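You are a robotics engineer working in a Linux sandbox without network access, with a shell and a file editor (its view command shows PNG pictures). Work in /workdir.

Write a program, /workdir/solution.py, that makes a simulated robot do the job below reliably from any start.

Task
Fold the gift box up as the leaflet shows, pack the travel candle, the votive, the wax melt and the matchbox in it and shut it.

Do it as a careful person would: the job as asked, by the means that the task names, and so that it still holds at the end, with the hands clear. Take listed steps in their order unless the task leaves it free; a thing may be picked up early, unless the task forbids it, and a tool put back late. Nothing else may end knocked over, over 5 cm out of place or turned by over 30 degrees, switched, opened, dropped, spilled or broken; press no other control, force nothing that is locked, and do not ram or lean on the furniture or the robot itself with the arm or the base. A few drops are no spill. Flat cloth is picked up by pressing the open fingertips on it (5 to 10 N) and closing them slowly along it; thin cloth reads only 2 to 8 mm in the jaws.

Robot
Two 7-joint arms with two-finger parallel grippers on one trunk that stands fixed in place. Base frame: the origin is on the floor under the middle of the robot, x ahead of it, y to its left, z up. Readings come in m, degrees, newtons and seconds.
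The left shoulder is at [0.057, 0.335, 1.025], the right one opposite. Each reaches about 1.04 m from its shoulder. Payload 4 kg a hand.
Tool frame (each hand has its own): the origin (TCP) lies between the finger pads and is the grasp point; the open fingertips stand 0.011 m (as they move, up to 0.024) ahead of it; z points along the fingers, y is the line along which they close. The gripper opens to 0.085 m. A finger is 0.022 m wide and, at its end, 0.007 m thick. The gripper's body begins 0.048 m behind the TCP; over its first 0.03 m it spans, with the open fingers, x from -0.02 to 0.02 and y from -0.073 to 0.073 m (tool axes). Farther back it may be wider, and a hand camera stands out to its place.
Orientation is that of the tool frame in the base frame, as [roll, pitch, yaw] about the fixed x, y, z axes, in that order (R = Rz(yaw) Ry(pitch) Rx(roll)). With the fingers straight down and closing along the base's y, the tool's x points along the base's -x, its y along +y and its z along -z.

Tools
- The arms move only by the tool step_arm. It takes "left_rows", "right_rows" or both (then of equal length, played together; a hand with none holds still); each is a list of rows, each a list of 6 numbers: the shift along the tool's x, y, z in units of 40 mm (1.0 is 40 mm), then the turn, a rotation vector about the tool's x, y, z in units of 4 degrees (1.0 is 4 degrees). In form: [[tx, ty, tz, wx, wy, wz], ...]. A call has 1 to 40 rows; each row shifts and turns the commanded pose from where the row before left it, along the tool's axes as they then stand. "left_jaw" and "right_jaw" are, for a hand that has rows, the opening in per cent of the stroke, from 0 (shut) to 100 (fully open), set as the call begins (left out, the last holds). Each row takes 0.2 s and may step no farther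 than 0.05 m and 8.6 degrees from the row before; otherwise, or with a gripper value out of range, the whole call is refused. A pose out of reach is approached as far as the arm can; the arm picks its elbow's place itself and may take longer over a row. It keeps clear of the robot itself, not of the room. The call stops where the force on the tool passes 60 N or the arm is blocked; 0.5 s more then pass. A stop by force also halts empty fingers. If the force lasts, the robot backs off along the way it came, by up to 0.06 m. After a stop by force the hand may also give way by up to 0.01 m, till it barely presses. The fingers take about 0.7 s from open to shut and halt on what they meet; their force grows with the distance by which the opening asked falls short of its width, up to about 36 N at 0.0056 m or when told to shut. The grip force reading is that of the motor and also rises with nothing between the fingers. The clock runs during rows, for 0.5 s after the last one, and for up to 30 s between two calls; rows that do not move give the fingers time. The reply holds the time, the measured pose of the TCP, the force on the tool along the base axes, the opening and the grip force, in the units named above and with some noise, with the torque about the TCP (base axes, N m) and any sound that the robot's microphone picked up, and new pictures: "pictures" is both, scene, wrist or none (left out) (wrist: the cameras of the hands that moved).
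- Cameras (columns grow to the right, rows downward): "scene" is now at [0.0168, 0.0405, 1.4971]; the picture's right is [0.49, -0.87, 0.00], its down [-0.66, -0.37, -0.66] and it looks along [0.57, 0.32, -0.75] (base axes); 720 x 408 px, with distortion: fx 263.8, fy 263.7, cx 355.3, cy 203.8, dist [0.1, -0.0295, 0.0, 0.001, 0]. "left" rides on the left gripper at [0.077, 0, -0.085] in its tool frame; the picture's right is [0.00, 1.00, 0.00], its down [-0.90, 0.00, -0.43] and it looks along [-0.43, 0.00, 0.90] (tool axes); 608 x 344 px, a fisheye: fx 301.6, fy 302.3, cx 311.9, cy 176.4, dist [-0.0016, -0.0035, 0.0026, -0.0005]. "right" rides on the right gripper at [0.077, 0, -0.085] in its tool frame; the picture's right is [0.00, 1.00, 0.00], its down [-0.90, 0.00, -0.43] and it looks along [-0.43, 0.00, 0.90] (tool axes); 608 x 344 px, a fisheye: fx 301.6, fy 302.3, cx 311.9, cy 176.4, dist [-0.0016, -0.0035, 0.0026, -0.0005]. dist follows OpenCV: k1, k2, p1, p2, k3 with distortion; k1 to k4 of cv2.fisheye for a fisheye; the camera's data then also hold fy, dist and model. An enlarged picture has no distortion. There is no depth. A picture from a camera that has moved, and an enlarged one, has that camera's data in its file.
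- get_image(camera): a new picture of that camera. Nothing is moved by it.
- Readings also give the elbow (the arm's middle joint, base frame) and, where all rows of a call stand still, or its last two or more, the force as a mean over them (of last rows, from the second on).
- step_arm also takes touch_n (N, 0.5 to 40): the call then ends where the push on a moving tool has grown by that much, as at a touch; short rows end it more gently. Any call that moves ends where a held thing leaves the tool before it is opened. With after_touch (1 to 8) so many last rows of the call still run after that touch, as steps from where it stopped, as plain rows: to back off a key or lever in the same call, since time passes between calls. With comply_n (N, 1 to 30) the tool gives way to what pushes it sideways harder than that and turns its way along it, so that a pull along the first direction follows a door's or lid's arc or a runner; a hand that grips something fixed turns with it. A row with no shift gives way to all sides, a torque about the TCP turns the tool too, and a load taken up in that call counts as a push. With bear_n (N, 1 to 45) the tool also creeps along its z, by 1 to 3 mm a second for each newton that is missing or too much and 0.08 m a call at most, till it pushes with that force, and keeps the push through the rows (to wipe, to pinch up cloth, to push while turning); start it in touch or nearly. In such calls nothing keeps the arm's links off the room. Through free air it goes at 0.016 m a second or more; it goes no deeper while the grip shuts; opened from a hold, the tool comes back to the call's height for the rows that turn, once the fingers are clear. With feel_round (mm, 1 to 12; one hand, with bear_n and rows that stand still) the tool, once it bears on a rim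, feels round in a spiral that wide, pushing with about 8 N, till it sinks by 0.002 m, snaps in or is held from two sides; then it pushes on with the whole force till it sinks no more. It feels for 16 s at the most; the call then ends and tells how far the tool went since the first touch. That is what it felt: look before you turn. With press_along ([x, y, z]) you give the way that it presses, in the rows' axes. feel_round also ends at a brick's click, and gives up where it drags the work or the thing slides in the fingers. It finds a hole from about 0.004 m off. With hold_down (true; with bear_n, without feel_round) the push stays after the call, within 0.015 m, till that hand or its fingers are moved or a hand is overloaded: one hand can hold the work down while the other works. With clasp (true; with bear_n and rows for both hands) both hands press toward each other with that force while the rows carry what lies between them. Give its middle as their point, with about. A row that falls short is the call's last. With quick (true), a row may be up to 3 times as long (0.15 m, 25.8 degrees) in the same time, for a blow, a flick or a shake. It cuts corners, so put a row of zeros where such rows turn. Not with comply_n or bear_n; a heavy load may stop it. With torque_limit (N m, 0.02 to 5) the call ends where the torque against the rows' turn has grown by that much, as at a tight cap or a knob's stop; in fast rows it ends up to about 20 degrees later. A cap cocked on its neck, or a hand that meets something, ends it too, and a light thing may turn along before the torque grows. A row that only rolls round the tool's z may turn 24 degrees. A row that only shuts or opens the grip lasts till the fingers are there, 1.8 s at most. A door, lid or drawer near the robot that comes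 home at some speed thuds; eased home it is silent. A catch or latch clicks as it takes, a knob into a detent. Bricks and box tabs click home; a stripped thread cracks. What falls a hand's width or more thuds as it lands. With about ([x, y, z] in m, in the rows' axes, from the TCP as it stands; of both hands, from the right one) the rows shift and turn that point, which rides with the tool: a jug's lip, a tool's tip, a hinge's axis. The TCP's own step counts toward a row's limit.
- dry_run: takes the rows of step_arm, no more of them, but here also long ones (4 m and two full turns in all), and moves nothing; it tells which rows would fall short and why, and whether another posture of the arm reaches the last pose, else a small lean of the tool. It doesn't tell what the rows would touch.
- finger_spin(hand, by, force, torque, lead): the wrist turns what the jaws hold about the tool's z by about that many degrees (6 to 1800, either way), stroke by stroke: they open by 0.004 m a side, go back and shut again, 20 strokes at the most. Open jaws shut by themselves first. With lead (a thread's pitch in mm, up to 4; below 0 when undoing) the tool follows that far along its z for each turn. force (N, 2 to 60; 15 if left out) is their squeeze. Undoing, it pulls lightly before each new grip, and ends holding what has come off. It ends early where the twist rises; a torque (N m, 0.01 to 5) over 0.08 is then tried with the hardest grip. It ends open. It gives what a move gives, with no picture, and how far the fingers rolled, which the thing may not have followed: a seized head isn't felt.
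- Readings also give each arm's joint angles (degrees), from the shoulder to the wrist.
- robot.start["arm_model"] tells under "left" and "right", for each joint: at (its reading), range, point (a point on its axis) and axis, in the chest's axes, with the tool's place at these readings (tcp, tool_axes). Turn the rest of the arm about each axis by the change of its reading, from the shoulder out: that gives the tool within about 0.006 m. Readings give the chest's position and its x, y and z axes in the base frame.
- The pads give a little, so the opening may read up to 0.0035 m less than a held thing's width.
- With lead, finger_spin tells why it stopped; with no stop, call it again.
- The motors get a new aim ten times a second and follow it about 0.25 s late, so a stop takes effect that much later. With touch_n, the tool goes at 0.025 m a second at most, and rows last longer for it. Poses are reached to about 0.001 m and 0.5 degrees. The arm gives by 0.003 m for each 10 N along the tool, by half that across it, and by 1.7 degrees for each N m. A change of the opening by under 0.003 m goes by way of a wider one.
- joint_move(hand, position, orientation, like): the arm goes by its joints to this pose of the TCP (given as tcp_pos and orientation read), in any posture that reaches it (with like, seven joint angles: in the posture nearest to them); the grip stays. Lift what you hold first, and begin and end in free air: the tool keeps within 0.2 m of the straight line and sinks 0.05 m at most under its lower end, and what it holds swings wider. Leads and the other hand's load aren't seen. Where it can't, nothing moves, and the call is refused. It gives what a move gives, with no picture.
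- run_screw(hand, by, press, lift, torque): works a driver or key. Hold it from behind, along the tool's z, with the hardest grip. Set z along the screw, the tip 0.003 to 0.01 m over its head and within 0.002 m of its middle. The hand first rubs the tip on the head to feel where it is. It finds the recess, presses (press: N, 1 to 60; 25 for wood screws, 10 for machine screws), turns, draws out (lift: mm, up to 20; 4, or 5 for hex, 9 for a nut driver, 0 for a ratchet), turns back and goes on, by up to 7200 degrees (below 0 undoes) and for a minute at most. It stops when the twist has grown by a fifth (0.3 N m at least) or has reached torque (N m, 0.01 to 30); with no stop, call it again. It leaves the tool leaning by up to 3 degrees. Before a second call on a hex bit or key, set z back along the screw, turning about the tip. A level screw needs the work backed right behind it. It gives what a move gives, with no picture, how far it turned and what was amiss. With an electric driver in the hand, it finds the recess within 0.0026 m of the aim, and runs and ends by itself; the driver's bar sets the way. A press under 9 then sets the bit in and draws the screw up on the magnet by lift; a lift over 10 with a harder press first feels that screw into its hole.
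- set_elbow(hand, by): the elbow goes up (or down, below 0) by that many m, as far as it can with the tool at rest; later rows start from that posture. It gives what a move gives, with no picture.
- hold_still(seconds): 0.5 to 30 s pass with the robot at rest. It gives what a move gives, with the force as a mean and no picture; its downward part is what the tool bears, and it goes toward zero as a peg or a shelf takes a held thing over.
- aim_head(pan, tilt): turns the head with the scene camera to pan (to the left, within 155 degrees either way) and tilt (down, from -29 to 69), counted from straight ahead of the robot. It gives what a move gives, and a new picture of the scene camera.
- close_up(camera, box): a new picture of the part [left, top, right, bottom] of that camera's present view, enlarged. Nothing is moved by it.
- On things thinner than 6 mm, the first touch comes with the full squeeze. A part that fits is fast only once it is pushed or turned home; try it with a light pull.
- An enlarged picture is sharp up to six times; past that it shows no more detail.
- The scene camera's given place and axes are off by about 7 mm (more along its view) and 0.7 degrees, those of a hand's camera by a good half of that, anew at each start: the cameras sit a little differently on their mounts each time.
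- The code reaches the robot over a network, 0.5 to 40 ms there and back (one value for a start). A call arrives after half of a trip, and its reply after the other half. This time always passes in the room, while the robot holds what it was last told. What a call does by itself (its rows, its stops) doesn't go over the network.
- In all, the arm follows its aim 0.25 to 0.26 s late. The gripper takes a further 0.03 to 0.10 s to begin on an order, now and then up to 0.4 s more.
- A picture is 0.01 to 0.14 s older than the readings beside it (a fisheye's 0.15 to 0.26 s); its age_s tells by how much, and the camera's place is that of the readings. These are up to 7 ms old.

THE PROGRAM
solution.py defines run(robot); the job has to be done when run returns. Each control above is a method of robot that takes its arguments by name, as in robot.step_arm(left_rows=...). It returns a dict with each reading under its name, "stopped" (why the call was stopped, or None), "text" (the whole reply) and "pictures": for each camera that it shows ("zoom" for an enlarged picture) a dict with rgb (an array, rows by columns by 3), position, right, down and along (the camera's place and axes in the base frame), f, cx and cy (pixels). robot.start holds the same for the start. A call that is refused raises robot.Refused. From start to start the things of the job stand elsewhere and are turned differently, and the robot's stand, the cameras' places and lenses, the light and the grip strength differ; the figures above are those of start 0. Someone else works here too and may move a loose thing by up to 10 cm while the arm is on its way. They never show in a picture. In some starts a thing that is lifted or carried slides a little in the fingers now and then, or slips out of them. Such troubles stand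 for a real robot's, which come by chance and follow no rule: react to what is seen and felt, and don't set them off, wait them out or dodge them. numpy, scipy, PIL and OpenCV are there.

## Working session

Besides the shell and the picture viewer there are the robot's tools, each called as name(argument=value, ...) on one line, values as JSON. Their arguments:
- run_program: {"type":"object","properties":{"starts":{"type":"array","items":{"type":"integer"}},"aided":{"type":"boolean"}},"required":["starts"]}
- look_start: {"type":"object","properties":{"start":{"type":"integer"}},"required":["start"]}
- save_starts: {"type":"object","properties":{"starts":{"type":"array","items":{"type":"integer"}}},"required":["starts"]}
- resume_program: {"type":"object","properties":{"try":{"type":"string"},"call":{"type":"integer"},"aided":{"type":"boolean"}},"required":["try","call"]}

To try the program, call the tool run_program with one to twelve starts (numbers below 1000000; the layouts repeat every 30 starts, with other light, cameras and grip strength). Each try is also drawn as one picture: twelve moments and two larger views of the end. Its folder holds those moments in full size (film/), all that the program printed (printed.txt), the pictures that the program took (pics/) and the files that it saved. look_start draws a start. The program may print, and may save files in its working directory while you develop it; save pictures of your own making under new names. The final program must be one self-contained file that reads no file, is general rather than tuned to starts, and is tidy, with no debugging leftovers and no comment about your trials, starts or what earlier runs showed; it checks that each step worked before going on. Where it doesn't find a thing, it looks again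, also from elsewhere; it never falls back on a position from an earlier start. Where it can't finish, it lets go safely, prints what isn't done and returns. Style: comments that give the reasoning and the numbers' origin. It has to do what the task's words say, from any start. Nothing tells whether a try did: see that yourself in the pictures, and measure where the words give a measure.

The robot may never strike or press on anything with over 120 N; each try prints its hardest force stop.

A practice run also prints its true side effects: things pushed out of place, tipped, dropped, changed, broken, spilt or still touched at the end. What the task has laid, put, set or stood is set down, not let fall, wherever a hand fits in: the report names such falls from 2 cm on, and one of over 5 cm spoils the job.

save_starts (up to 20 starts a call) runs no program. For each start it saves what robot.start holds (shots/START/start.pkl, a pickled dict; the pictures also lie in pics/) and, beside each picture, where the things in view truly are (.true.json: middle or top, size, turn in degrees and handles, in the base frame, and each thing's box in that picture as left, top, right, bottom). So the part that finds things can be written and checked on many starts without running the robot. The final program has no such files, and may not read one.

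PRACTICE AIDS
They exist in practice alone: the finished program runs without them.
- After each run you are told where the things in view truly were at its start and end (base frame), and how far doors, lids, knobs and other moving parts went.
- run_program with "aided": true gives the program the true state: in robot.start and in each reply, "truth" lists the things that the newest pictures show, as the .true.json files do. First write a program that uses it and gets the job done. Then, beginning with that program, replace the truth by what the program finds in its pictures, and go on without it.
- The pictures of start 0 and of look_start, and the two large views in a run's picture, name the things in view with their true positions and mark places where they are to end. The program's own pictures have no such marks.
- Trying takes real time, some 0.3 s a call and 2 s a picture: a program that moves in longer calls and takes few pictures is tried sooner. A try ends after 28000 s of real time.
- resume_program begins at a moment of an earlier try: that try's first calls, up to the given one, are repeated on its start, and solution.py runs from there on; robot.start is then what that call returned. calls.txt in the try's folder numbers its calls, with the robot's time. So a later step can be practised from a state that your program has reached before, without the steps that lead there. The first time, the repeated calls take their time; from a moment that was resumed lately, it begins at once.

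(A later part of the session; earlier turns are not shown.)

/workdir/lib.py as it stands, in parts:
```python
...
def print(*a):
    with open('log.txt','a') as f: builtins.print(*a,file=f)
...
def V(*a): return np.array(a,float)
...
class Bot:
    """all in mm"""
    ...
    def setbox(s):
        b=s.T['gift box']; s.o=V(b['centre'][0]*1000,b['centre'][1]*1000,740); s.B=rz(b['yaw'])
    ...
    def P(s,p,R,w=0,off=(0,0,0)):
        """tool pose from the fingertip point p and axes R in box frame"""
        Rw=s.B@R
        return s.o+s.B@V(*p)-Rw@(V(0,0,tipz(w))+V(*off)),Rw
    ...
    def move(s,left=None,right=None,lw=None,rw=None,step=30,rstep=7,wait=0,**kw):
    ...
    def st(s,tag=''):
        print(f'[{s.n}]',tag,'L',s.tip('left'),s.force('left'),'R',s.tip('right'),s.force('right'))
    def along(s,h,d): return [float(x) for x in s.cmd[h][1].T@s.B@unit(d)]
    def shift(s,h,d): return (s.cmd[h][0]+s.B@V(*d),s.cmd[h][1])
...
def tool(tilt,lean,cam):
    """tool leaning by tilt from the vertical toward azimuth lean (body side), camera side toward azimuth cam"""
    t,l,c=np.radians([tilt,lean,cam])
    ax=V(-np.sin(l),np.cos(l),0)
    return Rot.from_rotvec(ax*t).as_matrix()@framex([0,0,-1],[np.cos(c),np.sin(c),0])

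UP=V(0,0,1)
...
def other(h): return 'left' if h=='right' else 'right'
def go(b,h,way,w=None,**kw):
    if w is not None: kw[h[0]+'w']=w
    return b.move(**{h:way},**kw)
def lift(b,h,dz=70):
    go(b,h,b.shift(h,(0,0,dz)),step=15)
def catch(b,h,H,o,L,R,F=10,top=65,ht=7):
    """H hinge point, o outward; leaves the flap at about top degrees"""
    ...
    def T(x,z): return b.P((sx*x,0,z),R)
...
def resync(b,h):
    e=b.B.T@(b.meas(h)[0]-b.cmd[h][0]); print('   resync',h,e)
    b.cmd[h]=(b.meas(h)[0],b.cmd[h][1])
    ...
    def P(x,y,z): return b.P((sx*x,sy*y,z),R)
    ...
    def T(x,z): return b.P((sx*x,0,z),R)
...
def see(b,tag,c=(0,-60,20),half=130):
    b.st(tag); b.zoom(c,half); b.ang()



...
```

```bash
cd /workdir && ls && cat lib.py && cat full.py && cat e1.py
```

```text
L
e1.py
e2.py
full.py
lib.py
mont.py
pics
runs
shots
solution.py
start0
import numpy as np
from scipy.spatial.transform import Rotation as Rot
np.set_printoptions(suppress=True, precision=1, linewidth=200)
import builtins
def print(*a):
    with open('log.txt','a') as f: builtins.print(*a,file=f)
def rx(a): return Rot.from_euler('x',a,degrees=True).as_matrix()
def ry(a): return Rot.from_euler('y',a,degrees=True).as_matrix()
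def rz(a): return Rot.from_euler('z',a,degrees=True).as_matrix()
def V(*a): return np.array(a,float)
def unit(v): v=np.array(v,float); return v/np.linalg.norm(v)
def tipz(w):
    y=37-(85.4-w)/2
    return 11+np.sqrt(57.5**2-y*y)-44
def frame(z,y):
    z=unit(z); y=np.array(y,float); y=unit(y-z*(y@z)); return np.column_stack([np.cross(y,z),y,z])
def framex(z,x):
    z=unit(z); x=np.array(x,float); x=unit(x-z*(x@z)); return np.column_stack([x,np.cross(z,x),z])
class Bot:
    """all in mm"""
    def __init__(s,robot):
        s.robot=robot; s.r=robot.start; s.cmd={h:s.meas(h) for h in ('left','right')}
        s.w={h:s.r[h+'_gripper_width']*1000 for h in s.cmd}
        s.T={}; s.fresh={}; s.take(s.r); s.n=0
        s.scene=(s.r.get('pictures') or {}).get('scene')
        if s.scene is None or 'gift box' not in s.T: s.scene=s.look()['pictures']['scene']
    def take(s,r):
        tr=r.get('truth')
        if tr:
            if isinstance(tr,dict): tr=tr.get('things',tr)
            s.fresh={t['name']:t for t in tr}
            s.T.update(s.fresh)
    def setbox(s):
        b=s.T['gift box']; s.o=V(b['centre'][0]*1000,b['centre'][1]*1000,740); s.B=rz(b['yaw'])
    def meas(s,h):
        return np.array(s.r[h+'_tcp_pos'],float)*1000, Rot.from_euler('xyz',s.r[h+'_orientation'],degrees=True).as_matrix()
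    def sync(s,h): s.cmd[h]=s.meas(h)
    def P(s,p,R,w=0,off=(0,0,0)):
        """tool pose from the fingertip point p and axes R in box frame"""
        Rw=s.B@R
        return s.o+s.B@V(*p)-Rw@(V(0,0,tipz(w))+V(*off)),Rw
    def tip(s,h):
        p,R=s.meas(h); return s.B.T@(p+R[:,2]*tipz(s.r[h+'_gripper_width']*1000)-s.o)
    def force(s,h): return s.B.T@V(*s.r.get(h+'_mean force',s.r[h+'_wrist_force']))
    def move(s,left=None,right=None,lw=None,rw=None,step=30,rstep=7,wait=0,**kw):
        ways={h:(w if isinstance(w,list) else [w]) for h,w in (('left',left),('right',right)) if w is not None}
        m=max(len(w) for w in ways.values())
        rows={h:[] for h in ways}; cur={h:s.cmd[h] for h in ways}; track={h:[] for h in ways}
        for i in range(m):
            tg={h:w[min(i,len(w)-1)] for h,w in ways.items()}
            n=1
            for h in ways:
                n=max(n,int(np.ceil(np.linalg.norm(tg[h][0]-cur[h][0])/step-1e-6)),int(np.ceil(np.degrees(Rot.from_matrix(cur[h][1].T@tg[h][1]).magnitude())/rstep-1e-6)))
            for h in ways:
                p,R=cur[h]; rv=Rot.from_matrix(R.T@tg[h][1]).as_rotvec(); d=(tg[h][0]-p)/n
                for k in range(n):
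                    rows[h].append([float(x) for x in list(R.T@d/40)+list(np.degrees(rv)/n/4)])
                    R=R@Rot.from_rotvec(rv/n).as_matrix(); p=p+d; track[h].append((p,R))
                cur[h]=tg[h]
        for h in ways: rows[h]+=[[0.]*6]*wait; track[h]+=[cur[h]]*wait
        N=len(rows[h]); pics=kw.pop('pictures','none')
        for a in range(0,N,40):
            args=dict(kw); args['pictures']=pics if a+40>=N else 'none'
            for h in ways: args[h+'_rows']=rows[h][a:a+40]
            for h,w in (('left',lw),('right',rw)):
                if w is not None: args[h+'_jaw']=float(np.clip(w/0.85,0,100)); s.w[h]=w
            s.r=s.robot.step_arm(**args); s.n+=1; s.take(s.r)
            short='out of reach' in s.r['text']
            if s.r['stopped'] or short:
                print('  STOP',(s.r['stopped'] or '')[:70],[l for l in s.r['text'].split('\n') if 'reach' in l])
                for h in ways:
                    pm,Rm=s.meas(h); pts=[s.cmd[h]]+track[h][a:a+40]; best=None
                    for (p0,R0),(p1,R1) in zip(pts,pts[1:]):
                        d=p1-p0; t=np.clip((pm-p0)@d/max(d@d,1e-9),0,1); q=p0+t*d
                        Rq=R0@Rot.from_rotvec(t*Rot.from_matrix(R0.T@R1).as_rotvec()).as_matrix()
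                        e=np.linalg.norm(q-pm)+50*Rot.from_matrix(Rq.T@Rm).magnitude()
                        if best is None or e<best[0]: best=(e,q,Rq)
                    s.cmd[h]=(best[1],best[2]) if best[0]<4 else (pm,Rm)
                break
            if 'bear_n' in kw:
                for h in ways:
                    p,R=track[h][min(a+40,N)-1]; d=R@unit(kw.get('press_along',[0,0,1]))
                    s.cmd[h]=(p+d*((s.meas(h)[0]-p)@d),R)
                continue
            for h in ways: s.cmd[h]=track[h][min(a+40,N)-1]
        for l in s.r['text'].split('\n'):
            if 'sound' in l or 'heard' in l or 'click' in l: print('  SOUND',l)
        return s.r
    def settle(s,*hs):
        tg={h:s.cmd[h] for h in hs}
        for h in hs: s.sync(h)
        s.move(**tg)
    def look(s,cam='scene'):
        r=s.robot.get_image(camera=cam); s.n+=1; s.take(r); return r
    def zoom(s,c=(0,0,20),half=150,cam='scene'):
        P=s.scene; d=(s.o+s.B@V(*c))/1000-P['position']
        z=d@P['along']; u=P['cx']+P['f']*(d@P['right'])/z; v=P['cy']+P['f']*(d@P['down'])/z; k=P['f']*half/1000/z
        r=s.robot.close_up(camera='scene',box=[int(u-k),int(v-k*.6),int(u+k),int(v+k*.6)]); s.n+=1; s.take(r); return r
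    def ang(s,tag=''):
        b=s.fresh.get('gift box')
        t=' '.join(f"{''.join(w[0] for w in n[9:].split()).upper()}={v['now']:.0f}" for n,v in sorted(s.fresh.items()) if 'now' in v)
        if b: t+=f" | box {s.B.T@(V(*b['centre'])*1000-s.o)} yaw {b['yaw']} tilt {b['tilt']}"
        print(f'[{s.n}]',tag,t)
    def st(s,tag=''):
        print(f'[{s.n}]',tag,'L',s.tip('left'),s.force('left'),'R',s.tip('right'),s.force('right'))
    def along(s,h,d): return [float(x) for x in s.cmd[h][1].T@s.B@unit(d)]
    def shift(s,h,d): return (s.cmd[h][0]+s.B@V(*d),s.cmd[h][1])
    def hold(s,h,n=15,d=(0,0,-1),reach=15):
        s.move(**{h:s.shift(h,V(*d)*reach)},touch_n=3,step=2)
        s.move(**{h:s.cmd[h]},wait=6,bear_n=n,hold_down=True,press_along=s.along(h,d))
def tool(tilt,lean,cam):
    """tool leaning by tilt from the vertical toward azimuth lean (body side), camera side toward azimuth cam"""
    t,l,c=np.radians([tilt,lean,cam])
    ax=V(-np.sin(l),np.cos(l),0)
    return Rot.from_rotvec(ax*t).as_matrix()@framex([0,0,-1],[np.cos(c),np.sin(c),0])

UP=V(0,0,1)
def az(d): return np.degrees(np.arctan2(d[1],d[0]))
def other(h): return 'left' if h=='right' else 'right'
def go(b,h,way,w=None,**kw):
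    if w is not None: kw[h[0]+'w']=w
    return b.move(**{h:way},**kw)
def lift(b,h,dz=70):
    go(b,h,b.shift(h,(0,0,dz)),step=15)
def catch(b,h,H,o,L,R,F=10,top=65,ht=7):
    """H hinge point, o outward; leaves the flap at about top degrees"""
    go(b,h,[b.P(H+o*(L+ht+5)+UP*50,R),b.P(H+o*(L+ht+5)+UP*6,R)],w=0,wait=1)
    go(b,h,b.shift(h,(0,0,-12)),touch_n=3,step=2)
    go(b,h,b.shift(h,-o*5),bear_n=2,press_along=b.along(h,-UP),step=1,wait=1)
    go(b,h,b.cmd[h],bear_n=F,press_along=b.along(h,-o),wait=6); b.st('push')
    p0=b.cmd[h]
    way=[(p0[0]+b.B@(-o*(L*(1-np.cos(t))+1)+UP*L*np.sin(t)),p0[1]) for t in np.radians(np.arange(5,top+1,5))]
    go(b,h,way); b.st('up')
def side(b,h,sx):
    o=V(sx,0,0); H=V(sx*71.5,0,0); R=tool(0,0,-90)
    def T(x,z): return b.P((sx*x,0,z),R)
    catch(b,h,H,o,35,R,top=55)
    go(b,h,[T(85.5,24),T(62,20),T(53,13),T(50,-3)],step=5,wait=3); b.st('over')
    go(b,h,[T(50,12),T(62,28),T(80,40),T(100,44)],step=10); resync(b,h)

def resync(b,h):
    e=b.B.T@(b.meas(h)[0]-b.cmd[h][0]); print('   resync',h,e)
    b.cmd[h]=(b.meas(h)[0],b.cmd[h][1])
def ear(b,h,sx,sy):
    R=tool(0,0,-90)
    def P(x,y,z): return b.P((sx*x,sy*y,z),R)
    go(b,h,[P(115,56,46),P(115,58,8)],step=25)
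    way=[P(74-r*np.sin(a),60.7+r*np.cos(a),z) for a,r,z in zip(np.radians([-68,-48,-30,-14,0,11,22,35,50,68,86,104,122,138]),[39,36,35.5,35.5,35.5,36,36.5,37,37,37,37,37,37,37,37],[7,7,7,7,7,7,7,7,8,9,10,10,10,10,10])]
    go(b,h,way,step=14); b.st('swept')
    go(b,h,[P(38,38,14),P(30,45,48)],step=20)
def nudge(b,h,sx):
    R=tool(0,0,-90)
    def T(x,z): return b.P((sx*x,0,z),R)
    go(b,h,[T(105,48),T(100,15)],step=30)
    go(b,h,[T(86,15),T(92,15),T(100,15)],step=4)
def see(b,tag,c=(0,-60,20),half=130):
    b.st(tag); b.zoom(c,half); b.ang()



def front(b,h):
    R=tool(0,0,-90); o=V(0,-1,0)
    def T(y,z,w=0): return b.P((0,y,z),R,w)
    def C(y,z): return T(y-11,z)
    catch(b,h,V(0,-102,0),o,37,R,top=70,ht=11)
    go(b,h,[C(-133,32),C(-148,20),C(-148,5)],step=12); resync(b,h); see(b,'back'); b.setbox()
    go(b,h,[C(-132,5),C(-125,15),C(-114,31),C(-100,44),C(-88,51)],step=10,wait=1); b.st('45')
    go(b,h,[C(-73,56),C(-58,57),C(-45,54)],step=8,wait=1)
    go(b,h,[C(-40,48),C(-38,42),C(-38,37)],step=6,wait=1)
    R=tool(0,0,0 if h=='right' else 180); g=other(h)
    def T(y,z,w=0): return b.P((22,y,z),R,w)
    go(b,h,[b.P((0,-47,37),R)],rstep=8.5,wait=1); see(b,'spun')
    R0=R
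    def T(y,z,w=0,x=0): return b.P((x,y,z),R,w)
    w=30
    go(b,h,[T(-53,37,w),T(-53,26,w),T(-53,15,w)],w=w,step=4,wait=1); see(b,'15')
    go(b,h,[T(-60.7,12,8)],w=8,step=3,wait=3); print(b.r[h+'_gripper_width'],b.r[h+'_gripper_force']); see(b,'pinch')
    lift(b,g,60); resync(b,g)
    RP=tool(35,180,-90)
    go(b,g,[b.P((-60,0,70),RP),b.P((-52,-59,56),RP)]); see(b,'presser')
    go(b,g,b.shift(g,(0,0,-20)),touch_n=3,step=2); b.st('touch')
    for F in (15,25,40):
        go(b,g,b.cmd[g],wait=6,bear_n=F,press_along=b.along(g,-UP)); print(b.r['text'][-300:]); see(b,'press')
    lift(b,g,40)
    go(b,h,b.cmd[h],w=30,wait=2)
    lift(b,h); go(b,h,b.shift(h,(120,0,0))); see(b,'free')
def press(b,g,p,R,n=28):
    go(b,g,b.P(V(*p)+UP*10,R))
    go(b,g,b.shift(g,(0,0,-15)),touch_n=3,step=2)
    go(b,g,b.cmd[g],wait=6,bear_n=n,comply_n=1,hold_down=True,press_along=b.along(g,-UP))
def run(robot):
    b=Bot(robot); b.setbox()
    for h,sx in (('right',1),('left',-1)):
        g=other(h); RH=tool(28,90+90*sx,-90 if sx>0 else 0)
        b.move(**{g:b.P((-32*sx,0,70),RH),h:b.P((125*sx,0,80),tool(0,0,-90))},lw=0,rw=0,step=45)
        press(b,g,(-32*sx,0,2),RH)
        side(b,h,sx)
        for sy in (-1,1):
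            ear(b,h,sx,sy)
        nudge(b,h,sx)
        go(b,h,b.P((125*sx,0,80),tool(0,0,-90)))
        lift(b,g); resync(b,g)
        b.zoom((0,0,20),150); b.ang('ears'); b.setbox()
    RH=tool(28,140,-90)
    b.move(left=b.P((-18,38,70),RH),right=b.P((100,-100,90),tool(0,0,-90)))
    press(b,'left',(-18,38,2),RH)
    front(b,'right')
def press(b,g,p,R,n=28):
    go(b,g,b.P(V(*p)+UP*10,R))
    go(b,g,b.shift(g,(0,0,-15)),touch_n=3,step=2)
    go(b,g,b.cmd[g],wait=6,bear_n=n,comply_n=1,hold_down=True,press_along=b.along(g,-UP))
def run(robot):
    b=Bot(robot); b.setbox()
    RH=tool(28,145,-90)
    b.move(left=b.P((-20,32,70),RH),right=b.P((100,-100,90),tool(0,0,-90)))
    press(b,'left',(-20,32,2),RH)
    front(b,'right')
```

```bash
cd /workdir && ls runs | tail -5 && tail -15 runs/027_start1/calls.txt && cat mont.py && cat L
```

```text
023_start1
024_start1
025_start1
026_start1
027_start1
66 123.8 s step_arm
67 125.5 s step_arm
68 125.6 s close_up
69 126.6 s step_arm
70 128.5 s step_arm
71 128.5 s close_up
72 130.4 s step_arm
73 130.5 s close_up
74 132.4 s step_arm
75 132.4 s close_up
76 133.5 s step_arm
77 135.0 s step_arm
78 136.7 s step_arm
79 138.0 s step_arm
80 138.0 s close_up
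import sys,glob,os
from PIL import Image, ImageDraw
# usage: mont.py run pattern cols width [first last]
run=max(glob.glob('/workdir/runs/*'),key=os.path.getmtime) if sys.argv[1]=='l' else sorted(glob.glob('/workdir/runs/*_start'+sys.argv[1]))[-1]
pats=sys.argv[2].split(','); cols=int(sys.argv[3]); w=int(sys.argv[4])
fs=sorted(f for p in pats for f in glob.glob(run+'/pics/*'+p+'.png') if not os.path.basename(f).startswith('000'))
if len(sys.argv)>5:
    fs=[f for f in fs if int(sys.argv[5])<=int(os.path.basename(f).split('_')[0])<=int(sys.argv[6])]
h=int(w*0.57); W=Image.new('RGB',(w*cols,h*((len(fs)+cols-1)//cols)))
for i,f in enumerate(fs):
    m=Image.open(f).convert('RGB'); m.thumbnail((w,h),Image.LANCZOS) if m.width>w else None
    if m.width<w*0.9 and m.height<h*0.9: k=min(w/m.width,h/m.height); m=m.resize((int(m.width*k),int(m.height*k)),Image.LANCZOS)
    ImageDraw.Draw(m).text((4,4),os.path.basename(f)[:-4],fill='yellow'); W.paste(m,(w*(i%cols),h*(i//cols)))
W.save('/workdir/pics/m.png'); print(run,len(fs))
#!/bin/bash
# usage: L [start]  -> log of newest run (of that start)
if [ -n "$1" ]; then d=$(ls -d /workdir/runs/*_start$1 | tail -1); else d=$(ls -dt /workdir/runs/* | head -1); fi
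echo $d; grep -v 'STOP.*changed' $d/log.txt; tail -n 8 $d/printed.txt
```

```bash
cd /workdir && ./L | tail -30; ls runs/027_start1/pics | tail -5; python3 mont.py l zoom 2 700 72 81
```

```text
[24]  BW=0 FW=90 IW=109 LBE=85 LFE=90 LS=87 RBE=81 RFE=90 RS=87 WT=71 | box [0. 0. 1.] yaw -96.0 tilt 0
[25] touch L [-52.1 -58.2  53.8] [ 0.7 -0.  -0.5] R [  0.7 -60.6  12.8] [0.7 0.2 0.3]
_joint angles: [4.6, 71.8, -77.5, 100.4, 73.8, 74.7, 163.3]
right_elbow: [0.4577, -0.3086, 1.1616]
left joints allow a turn about the tool's z of: [70.0, -360.0]
chest position: [-0.0002, 0.0, 1.0248]
chest axes: [[1.0, 0.0, 0.0002], [0.0, 1.0, 0.0], [-0.0002, 0.0, 1.0]]
head pan, tilt: [-0.8, 60.6]
[26] press L [-52.3 -56.8  40. ] [-2.5 -1.3  9.4] R [  0.3 -60.5  12.5] [0.6 0.5 0.3]
[27]  BW=0 FW=90 IW=102 LBE=85 LFE=90 LS=88 RBE=81 RFE=90 RS=88 WT=78 | box [0. 0. 1.] yaw -96.0 tilt 0
  SOUND heard: click, click
, 71.9, -77.5, 100.3, 73.8, 74.7, 163.3]
right_elbow: [0.455, -0.3087, 1.1625]
left joints allow a turn about the tool's z of: [70.0, -360.0]
chest position: [-0.0003, 0.0, 1.0248]
chest axes: [[1.0, 0.0, 0.0003], [0.0, 1.0, 0.0], [-0.0003, 0.0, 1.0]]
head pan, tilt: [-0.8, 60.6]
heard: click, click
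[28] press L [-52.3 -56.7  39.5] [-3.2 -2.4 23.6] R [  0.3 -60.5  12.5] [0.9 1.4 0. ]
[29]  BW=0 FW=90 IW=98 LBE=85 LFE=90 LS=88 RBE=81 RFE=90 RS=88 WT=82 | box [0. 0. 2.] yaw -96.0 tilt 0
t_joint angles: [4.6, 71.8, -77.5, 100.3, 73.8, 74.7, 163.2]
right_elbow: [0.455, -0.3087, 1.1625]
left joints allow a turn about the tool's z of: [70.0, -360.0]
chest position: [-0.0005, 0.0, 1.0248]
chest axes: [[1.0, 0.0, 0.0005], [0.0, 1.0, 0.0], [-0.0005, 0.0, 1.0]]
head pan, tilt: [-0.8, 60.6]
[30] press L [-52.  -56.3  38.6] [-5.2 -3.7 38.1] R [  0.5 -60.6  12.4] [1.1 2.2 0.1]
[31]  BW=0 FW=91 IW=92 LBE=85 LFE=90 LS=89 RBE=81 RFE=90 RS=89 WT=89 | box [1.  0.1 2. ] yaw -96.0 tilt 0
[35] free L [-51.1 -59.1  61.7] [0.3 0.  1.1] R [122.6 -60.9  84. ] [ 1.  -0.5  0.4]
[36]  BW=0 FW=89 IW=92 LBE=85 LFE=89 LS=89 RBE=81 RFE=89 RS=89 WT=87 | box [0. 0. 1.] yaw -96.0 tilt 0
094_zoom.png
096_zoom.json
096_zoom.png
102_zoom.json
102_zoom.png
/workdir/runs/027_start1 2
```

View /workdir/pics/m.png

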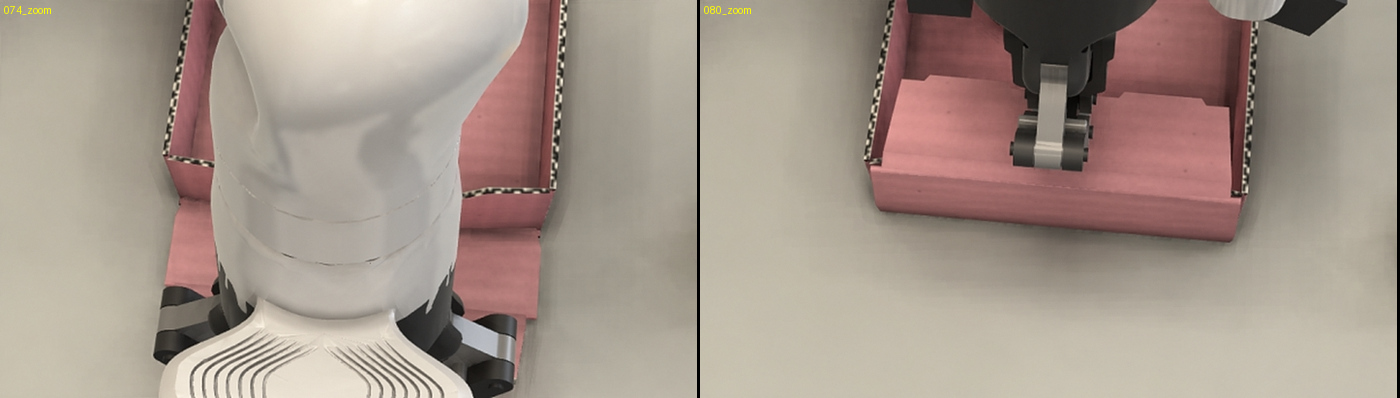

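```bash
cd /workdir && python3 mont.py l zoom 2 700 94 110; ls pics; python3 - <<'E'
import pickle,json
d=json.load(open('shots/1/pics/000_scene.true.json')) if __import__('os').path.exists('shots/1/pics/000_scene.true.json') else None
print(json.dumps(d)[:5000])
E
```

```text
/workdir/runs/027_start1 3
m.png
m0.png
m1.png
{"time_s": 0.0, "things": [{"name": "gift box", "centre": [0.456, -0.012, 0.741], "size": [0.143, 0.128, 0.003], "yaw": -96.0, "tilt": 0, "foot_top_z": [0.74, 0.743], "box": [335, 181, 379, 215]}, {"name": "travel candle", "centre": [0.413, 0.299, 0.753], "size": [0.048, 0.048, 0.026], "yaw": 32.0, "tilt": 0, "foot_top_z": [0.74, 0.766], "box": [257, 199, 274, 215]}, {"name": "gift box inside", "top": [0.457, -0.013, 0.743], "size": [0.116, 0.091], "yaw": -96.0}, {"name": "votive", "centre": [0.376, -0.165, 0.754], "size": [0.041, 0.041, 0.028], "yaw": -50.0, "tilt": 0, "foot_top_z": [0.74, 0.768], "box": [396, 209, 410, 222]}, {"name": "wax melt", "centre": [0.503, 0.171, 0.749], "size": [0.046, 0.042, 0.018], "yaw": 31.0, "tilt": 0, "foot_top_z": [0.74, 0.758], "box": [300, 179, 313, 191]}, {"name": "matchbox", "centre": [0.425, -0.25, 0.748], "size": [0.053, 0.036, 0.017], "yaw": -29.0, "tilt": 0, "foot_top_z": [0.74, 0.757], "box": [418, 194, 434, 212]}, {"name": "gift box left side", "centre": [0.466, 0.076, 0.741], "moves": "turns", "axis": [0.99, -0.11, 0.0], "pivot": [0.464, 0.059, 0.741], "now": 0.0, "shut_open": [90.0, 0.0], "box": [325, 181, 340, 211]}, {"name": "gift box left front ear", "centre": [0.384, 0.085, 0.741], "handles": [[0.368, 0.079, 0.741]], "moves": "turns", "axis": [0.11, 0.99, 0.0], "pivot": [0.405, 0.084, 0.741], "now": 0.0, "shut_open": [90.0, 0.0], "box": [324, 209, 334, 222]}, {"name": "gift box right side", "centre":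 [0.446, -0.101, 0.741], "moves": "turns", "axis": [-0.99, 0.11, 0.0], "pivot": [0.448, -0.083, 0.741], "now": 0.0, "shut_open": [90.0, 0.0], "box": [376, 184, 388, 215]}, {"name": "gift box left back ear", "centre": [0.546, 0.067, 0.741], "handles": [[0.559, 0.058, 0.741]], "moves": "turns", "axis": [-0.11, -0.99, 0.0], "pivot": [0.526, 0.07, 0.741], "now": 0.0, "shut_open": [90.0, 0.0], "box": [331, 172, 341, 181]}, {"name": "gift box right front ear", "centre": [0.364, -0.091, 0.741], "handles": [[0.349, -0.086, 0.741]], "moves": "turns", "axis": [0.11, 0.99, 0.0], "pivot": [0.385, -0.095, 0.741], "now": 0.0, "shut_open": [90.0, 0.0], "box": [377, 214, 386, 227]}, {"name": "gift box right back ear", "centre": [0.526, -0.11, 0.741], "handles": [[0.541, -0.107, 0.741]], "moves": "turns", "axis": [-0.11, -0.99, 0.0], "pivot": [0.506, -0.108, 0.741], "now": 0.0, "shut_open": [90.0, 0.0], "box": [379, 175, 388, 185]}, {"name": "gift box front wall", "centre": [0.374, -0.003, 0.741], "moves": "turns", "axis": [0.11, 0.99, 0.0], "pivot": [0.392, -0.005, 0.741], "now": -0.0, "shut_open": [90.0, 0.0], "box": [333, 212, 377, 225]}, {"name": "gift box wall top", "centre": [0.354, -0.001, 0.741], "moves": "turns", "axis": [0.11, 0.99, 0.0], "pivot": [0.357, -0.001, 0.741], "now": 0.0, "shut_open": [90.0, 0.0], "box": [334, 221, 375, 226]}, {"name": "gift box inner wall", "centre": [0.333, 0.001, 0.741], "handles": [[0.324, 0.002, 0.741]], "moves": "turns", "axis": [0.11, 0.99, 0.0], "pivot": [0.35, -0.001, 0.741], "now": 0.0, "shut_open": [90.0, 0.0], "box": [334, 222, 375, 236]}, {"name": "gift box back wall", "centre": [0.537, -0.021, 0.741], "moves": "turns", "axis": [-0.11, -0.99, 0.0], "pivot": [0.519, -0.019, 0.741], "now": -0.0, "shut_open": [90.0, 0.0], "box": [340, 173,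 379, 184]}]}
```

View /workdir/pics/m.png

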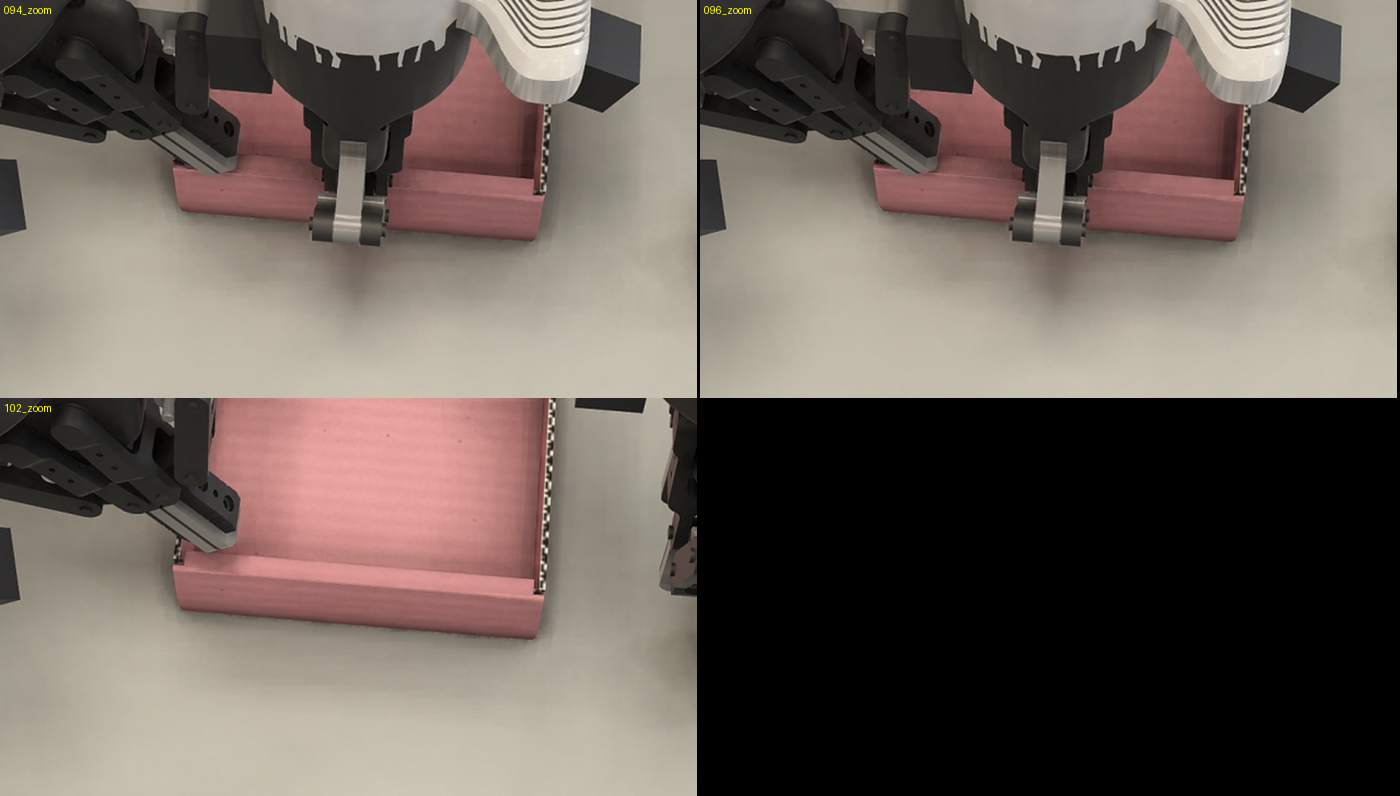

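```bash
cd /workdir && for d in runs/00[1-4]*; do echo $d; ls $d/pics | grep png | tr '\n' ' '; echo; done; cat runs/027_start1/printed.txt | tail -20; ls runs/027_start1
```

```text
runs/003_start3
000_left.png 000_right.png 000_scene.png 001_zoom.png 002_zoom.png 003_zoom.png 004_zoom.png 
runs/004_start3
000_left.png 000_right.png 000_scene.png 002_scene.png 003_zoom.png 004_zoom.png 005_zoom.png 006_zoom.png 007_zoom.png 008_left.png 008_scene.png 009_left.png 009_scene.png 010_left.png 010_scene.png 
calls.txt
film
film.png
log.txt
pics
printed.txt
solution.py
```

```bash
cd /workdir && python3 - <<'E'
from PIL import Image
fs=['runs/004_start3/pics/%s.png'%n for n in ('003_zoom','004_zoom','005_zoom','006_zoom')]
W=Image.new('RGB',(1440,822))
for i,f in enumerate(fs): W.paste(Image.open(f),(720*(i%2),411*(i//2)))
W.save('pics/m.png')
E
```

```text
(no output)
```

View /workdir/pics/m.png

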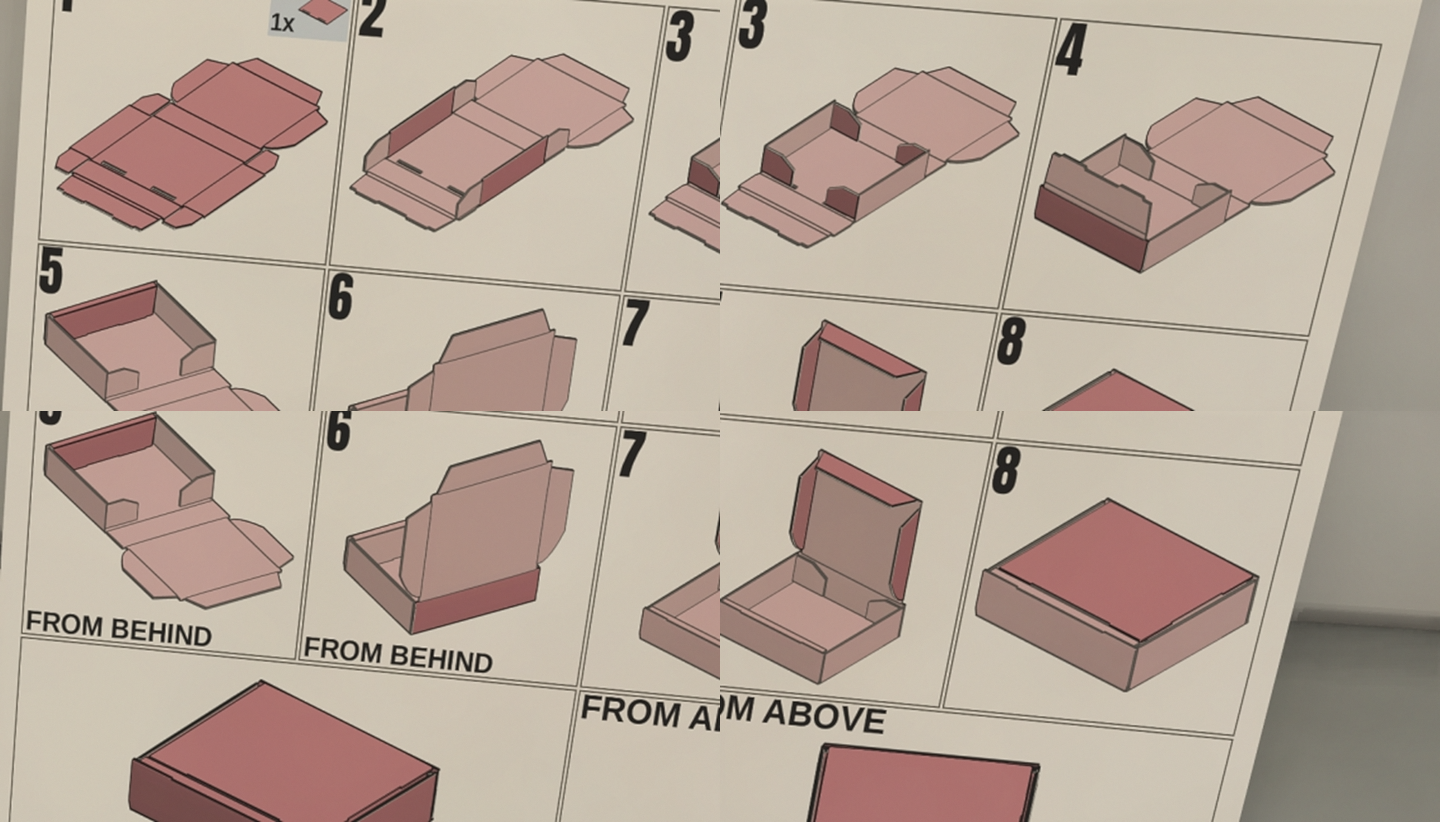

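```bash
cd /workdir && cat >> lib.py <<'E'
def press(b,g,p,R,n=28):
    go(b,g,b.P(V(*p)+UP*10,R))
    go(b,g,b.shift(g,(0,0,-15)),touch_n=3,step=2)
    go(b,g,b.cmd[g],wait=6,bear_n=n,comply_n=1,hold_down=True,press_along=b.along(g,-UP))
def crease(b,h,H,o,L,R,ht=11,end=172,r=19):
    catch(b,h,H,o,L,R,top=60,ht=ht)
    def C(a,r,dz=0):
        a=np.radians(a); n=o*np.sin(a)-UP*np.cos(a)
        return b.P(H+UP*(1.5+dz)+(o*np.cos(a)+UP*np.sin(a))*r+n*1.5+o*ht,R)
    way=[C(a,r) for a in np.arange(80,end,15)]+[C(end,r,-3)]
    go(b,h,way,step=6,wait=2); b.st('over')
    go(b,h,[C(150,r+4),C(120,r+12),C(100,r+22)],step=12); resync(b,h)
E
cat > e1.py <<'E'
def run(robot):
    b=Bot(robot); b.setbox()
    for n,t in b.T.items():
        if 'leaf' in n: print(n,t,b.B.T@(V(*t['centre'])*1000-b.o))
    lift(b,'left',30)
    for h,sx in (('right',1),('left',-1)):
        g=other(h); RH=tool(28,90+90*sx,-90 if sx>0 else 0); R=tool(0,0,0)
        b.move(**{g:b.P((-25*sx,160,90),RH),h:b.P((125*sx,160,90),R)},lw=0,rw=0,step=45)
        press(b,g,(-25*sx,160,2),RH)
        crease(b,h,V(67*sx,160,0),V(sx,0,0),25.4,R)
        go(b,h,b.P((125*sx,160,80),R))
        lift(b,g); resync(b,g)
        see(b,'wing',(0,160,20),150); b.setbox()
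E
cat lib.py e1.py > solution.py
```

```text
(no output)
```

resume_program(try="027_start1", call=80, aided=true)

```text
start 1: the program ran to its end; ended at 184 s after 30 calls; force stops 0; side effects: none; picture: runs/028_start1/film.png
truly, at the start (base frame, m): gift box middle [0.456, -0.012, 0.741], turned -96.0 degrees; travel candle middle [0.413, 0.299, 0.753], turned 32.0 degrees; gift box inside top [0.457, -0.013, 0.743], turned -96.0 degrees; votive middle [0.376, -0.165, 0.754], turned -50.0 degrees; wax melt middle [0.503, 0.171, 0.749], turned 31.0 degrees; matchbox middle [0.425, -0.25, 0.748], turned -29.0 degrees; gift box left side middle [0.466, 0.076, 0.741], turned to 0.0 degrees (shut 90.0, open 0.0); gift box left front ear middle [0.384, 0.085, 0.741], turned to 0.0 degrees (shut 90.0, open 0.0); gift box right side middle [0.446, -0.101, 0.741], turned to 0.0 degrees (shut 90.0, open 0.0); gift box left back ear middle [0.546, 0.067, 0.741], turned to 0.0 degrees (shut 90.0, open 0.0); gift box right front ear middle [0.364, -0.091, 0.741], turned to 0.0 degrees (shut 90.0, open 0.0); gift box right back ear middle [0.526, -0.11, 0.741], turned to 0.0 degrees (shut 90.0, open 0.0); gift box front wall middle [0.374, -0.003, 0.741], turned to -0.0 degrees (shut 90.0, open 0.0); gift box wall top middle [0.354, -0.001, 0.741], turned to 0.0 degrees (shut 90.0, open 0.0); gift box inner wall middle [0.333, 0.001, 0.741], turned to 0.0 degrees (shut 90.0, open 0.0); gift box back wall middle [0.537, -0.021, 0.741], turned to -0.0 degrees (shut 90.0, open 0.0)
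truly, at the end (base frame, m): gift box middle [0.451, -0.02, 0.742], turned -102.0 degrees; travel candle middle [0.413, 0.299, 0.753], turned 32.0 degrees; gift box inside top [0.453, -0.02, 0.743], turned -102.0 degrees; votive middle [0.376, -0.165, 0.754], turned -50.0 degrees; wax melt middle [0.503, 0.171, 0.749], turned 31.0 degrees; matchbox middle [0.425, -0.25, 0.748], turned -29.0 degrees; gift box right back ear middle [0.504, -0.084, 0.759], turned to 80.8 degrees (shut 90.0, open 0.0); gift box left lid wing middle [0.625, 0.026, 0.742], turned to -0.2 degrees (shut 90.0, open 0.0); gift box right side middle [0.437, -0.09, 0.759], turned to 88.7 degrees (shut 90.0, open 0.0); gift box back wall middle [0.532, -0.036, 0.742], turned to -0.0 degrees (shut 90.0, open 0.0); gift box left back ear middle [0.523, 0.018, 0.759], turned to 84.7 degrees (shut 90.0, open 0.0); gift box right front ear middle [0.382, -0.057, 0.759], turned to 89.4 degrees (shut 90.0, open 0.0); gift box wall top middle [0.392, -0.008, 0.777], turned to 87.2 degrees (shut 90.0, open 0.0); gift box right lid wing middle [0.593, -0.13, 0.742], turned to 0.1 degrees (shut 90.0, open 0.0); gift box inner wall middle [0.395, -0.008, 0.76], turned to 91.6 degrees (shut 90.0, open 0.0); gift box front wall middle [0.388, -0.007, 0.759], turned to 89.1 degrees (shut 90.0, open 0.0)
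truly, parts that move: gift box left side turns from 90 (shut) to 0 (open) degrees: 0 at the start, 0 to 88.7 on the way, 88.7 at the end; gift box left front ear turns from 90 (shut) to 0 (open) degrees: 0 at the start, 0 to 99.3 on the way, 89.4 at the end; gift box right side turns from 90 (shut) to 0 (open) degrees: 0 at the start, 0 to 88.7 on the way, 88.7 at the end; gift box left back ear turns from 90 (shut) to 0 (open) degrees: 0 at the start, 0 to 84.7 on the way, 84.7 at the end; gift box right front ear turns from 90 (shut) to 0 (open) degrees: 0 at the start, 0 to 97.3 on the way, 89.4 at the end; gift box right back ear turns from 90 (shut) to 0 (open) degrees: 0 at the start, 0 to 80.9 on the way, 80.8 at the end; gift box front wall turns from 90 (shut) to 0 (open) degrees: -0 at the start, -0 to 91.1 on the way, 89.1 at the end; gift box wall top turns from 90 (shut) to 0 (open) degrees: 0 at the start, 0 to 89.2 on the way, 87.2 at the end
```

```bash
cd /workdir && ./L; python3 mont.py l zoom 2 700 81 200
```

```text
/workdir/runs/028_start1
  STOP  ['right hand out of reach, approached as far as the arm can: row 3 (row 3: joint 6, 7 at its end (1 is at the shoulder); short by 0.041 m and 0.0 degrees)']
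  STOP  ['right hand out of reach, approached as far as the arm can: row 1 (row 1: joint 6, 7 at its end (1 is at the shoulder); short by 0.024 m and 0.0 degrees)']
[10] push L [-26.2 160.9   2.8] [-1.  -1.6 26.7] R [89.9 33.6 67.6] [-0.1  0.1  0. ]
[11] up L [-26.1 160.9   2.8] [-1.5 -1.1 26.1] R [76.1 33.4 90. ] [-0.7 -0.4 -0.1]
  STOP  ['right hand out of reach, approached as far as the arm can: row 1 (row 1: joint 6, 7 at its end (1 is at the shoulder); short by 0.003 m and 0.0 degrees)']
[12] over L [-26.1 160.9   2.8] [-1.6 -2.3 25.9] R [77.  36.3 88.4] [0.8 0.5 0.3]
  STOP  ['right hand out of reach, approached as far as the arm can: row 1 (row 1: joint 6, 7 at its end (1 is at the shoulder); short by 0.011 m and 0.0 degrees)']
   resync right [1.3 0.3 0.2]
  STOP  ['right hand out of reach, approached as far as the arm can: row 1 (row 1: joint 6, 7 at its end (1 is at the shoulder); short by 0.025 m and 0.0 degrees)']
   resync left [ -4.9  -4.5 -18.3]
[15] wing L [-29.7 155.3  54.4] [-0.3  0.9  0.1] R [78.5 38.3 87.7] [-0.1 -0.1 -0.1]
[16]  BW=-0 LBE=85 LLW=0 L=0 LF=0 RBE=81 RFE=89 RLW=0 RS=89 WT=87 | box [-0.8 -2.1  2. ] yaw -96.0 tilt 0
  STOP  ['right hand out of reach, approached as far as the arm can: row 1 (row 1: joint 6, 7 at its end (1 is at the shoulder); short by 0.009 m and 2.0 degrees)']
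  STOP  ['right hand out of reach, approached as far as the arm can: row 1 (row 1: joint 6, 7 at its end (1 is at the shoulder); short by 0.026 m and 5.0 degrees)']
  STOP  ['right hand out of reach, approached as far as the arm can: row 3 (row 3: joint 7 at its end (1 is at the shoulder); short by 0.0 m and 0.0 degrees)']
[24] push L [-84.  159.8  -0.2] [-1.4 -0.2  2.8] R [78.1 42.6 41.8] [-0.  -0.1  0.1]
[25] up L [-70.1 159.9  21.2] [-0.8  0.5 -0.4] R [78.1 42.6 41.8] [-0.6  0.1  0.8]
[26] over L [-59.5 159.7   2.6] [0.1 0.  1.6] R [78.1 42.6 41.8] [-0.2 -0.   0.1]
   resync left [-0.8 -0.2 -0.9]
   resync right [  1.6  -0.2 -15.6]
[29] wing L [-123.5  160.3   78.1] [-0.3  0.4  0.3] R [ 80.1  42.8 109.7] [-0.3 -1.7  0.6]
[30]  BW=-0 FW=89 IW=92 LBE=85 LLW=-0 RBE=81 RFE=89 RLW=0 RS=89 WT=87 | box [ 8.5 -4.1  2. ] yaw -102.0 tilt 0
/workdir/runs/028_start1 3
```

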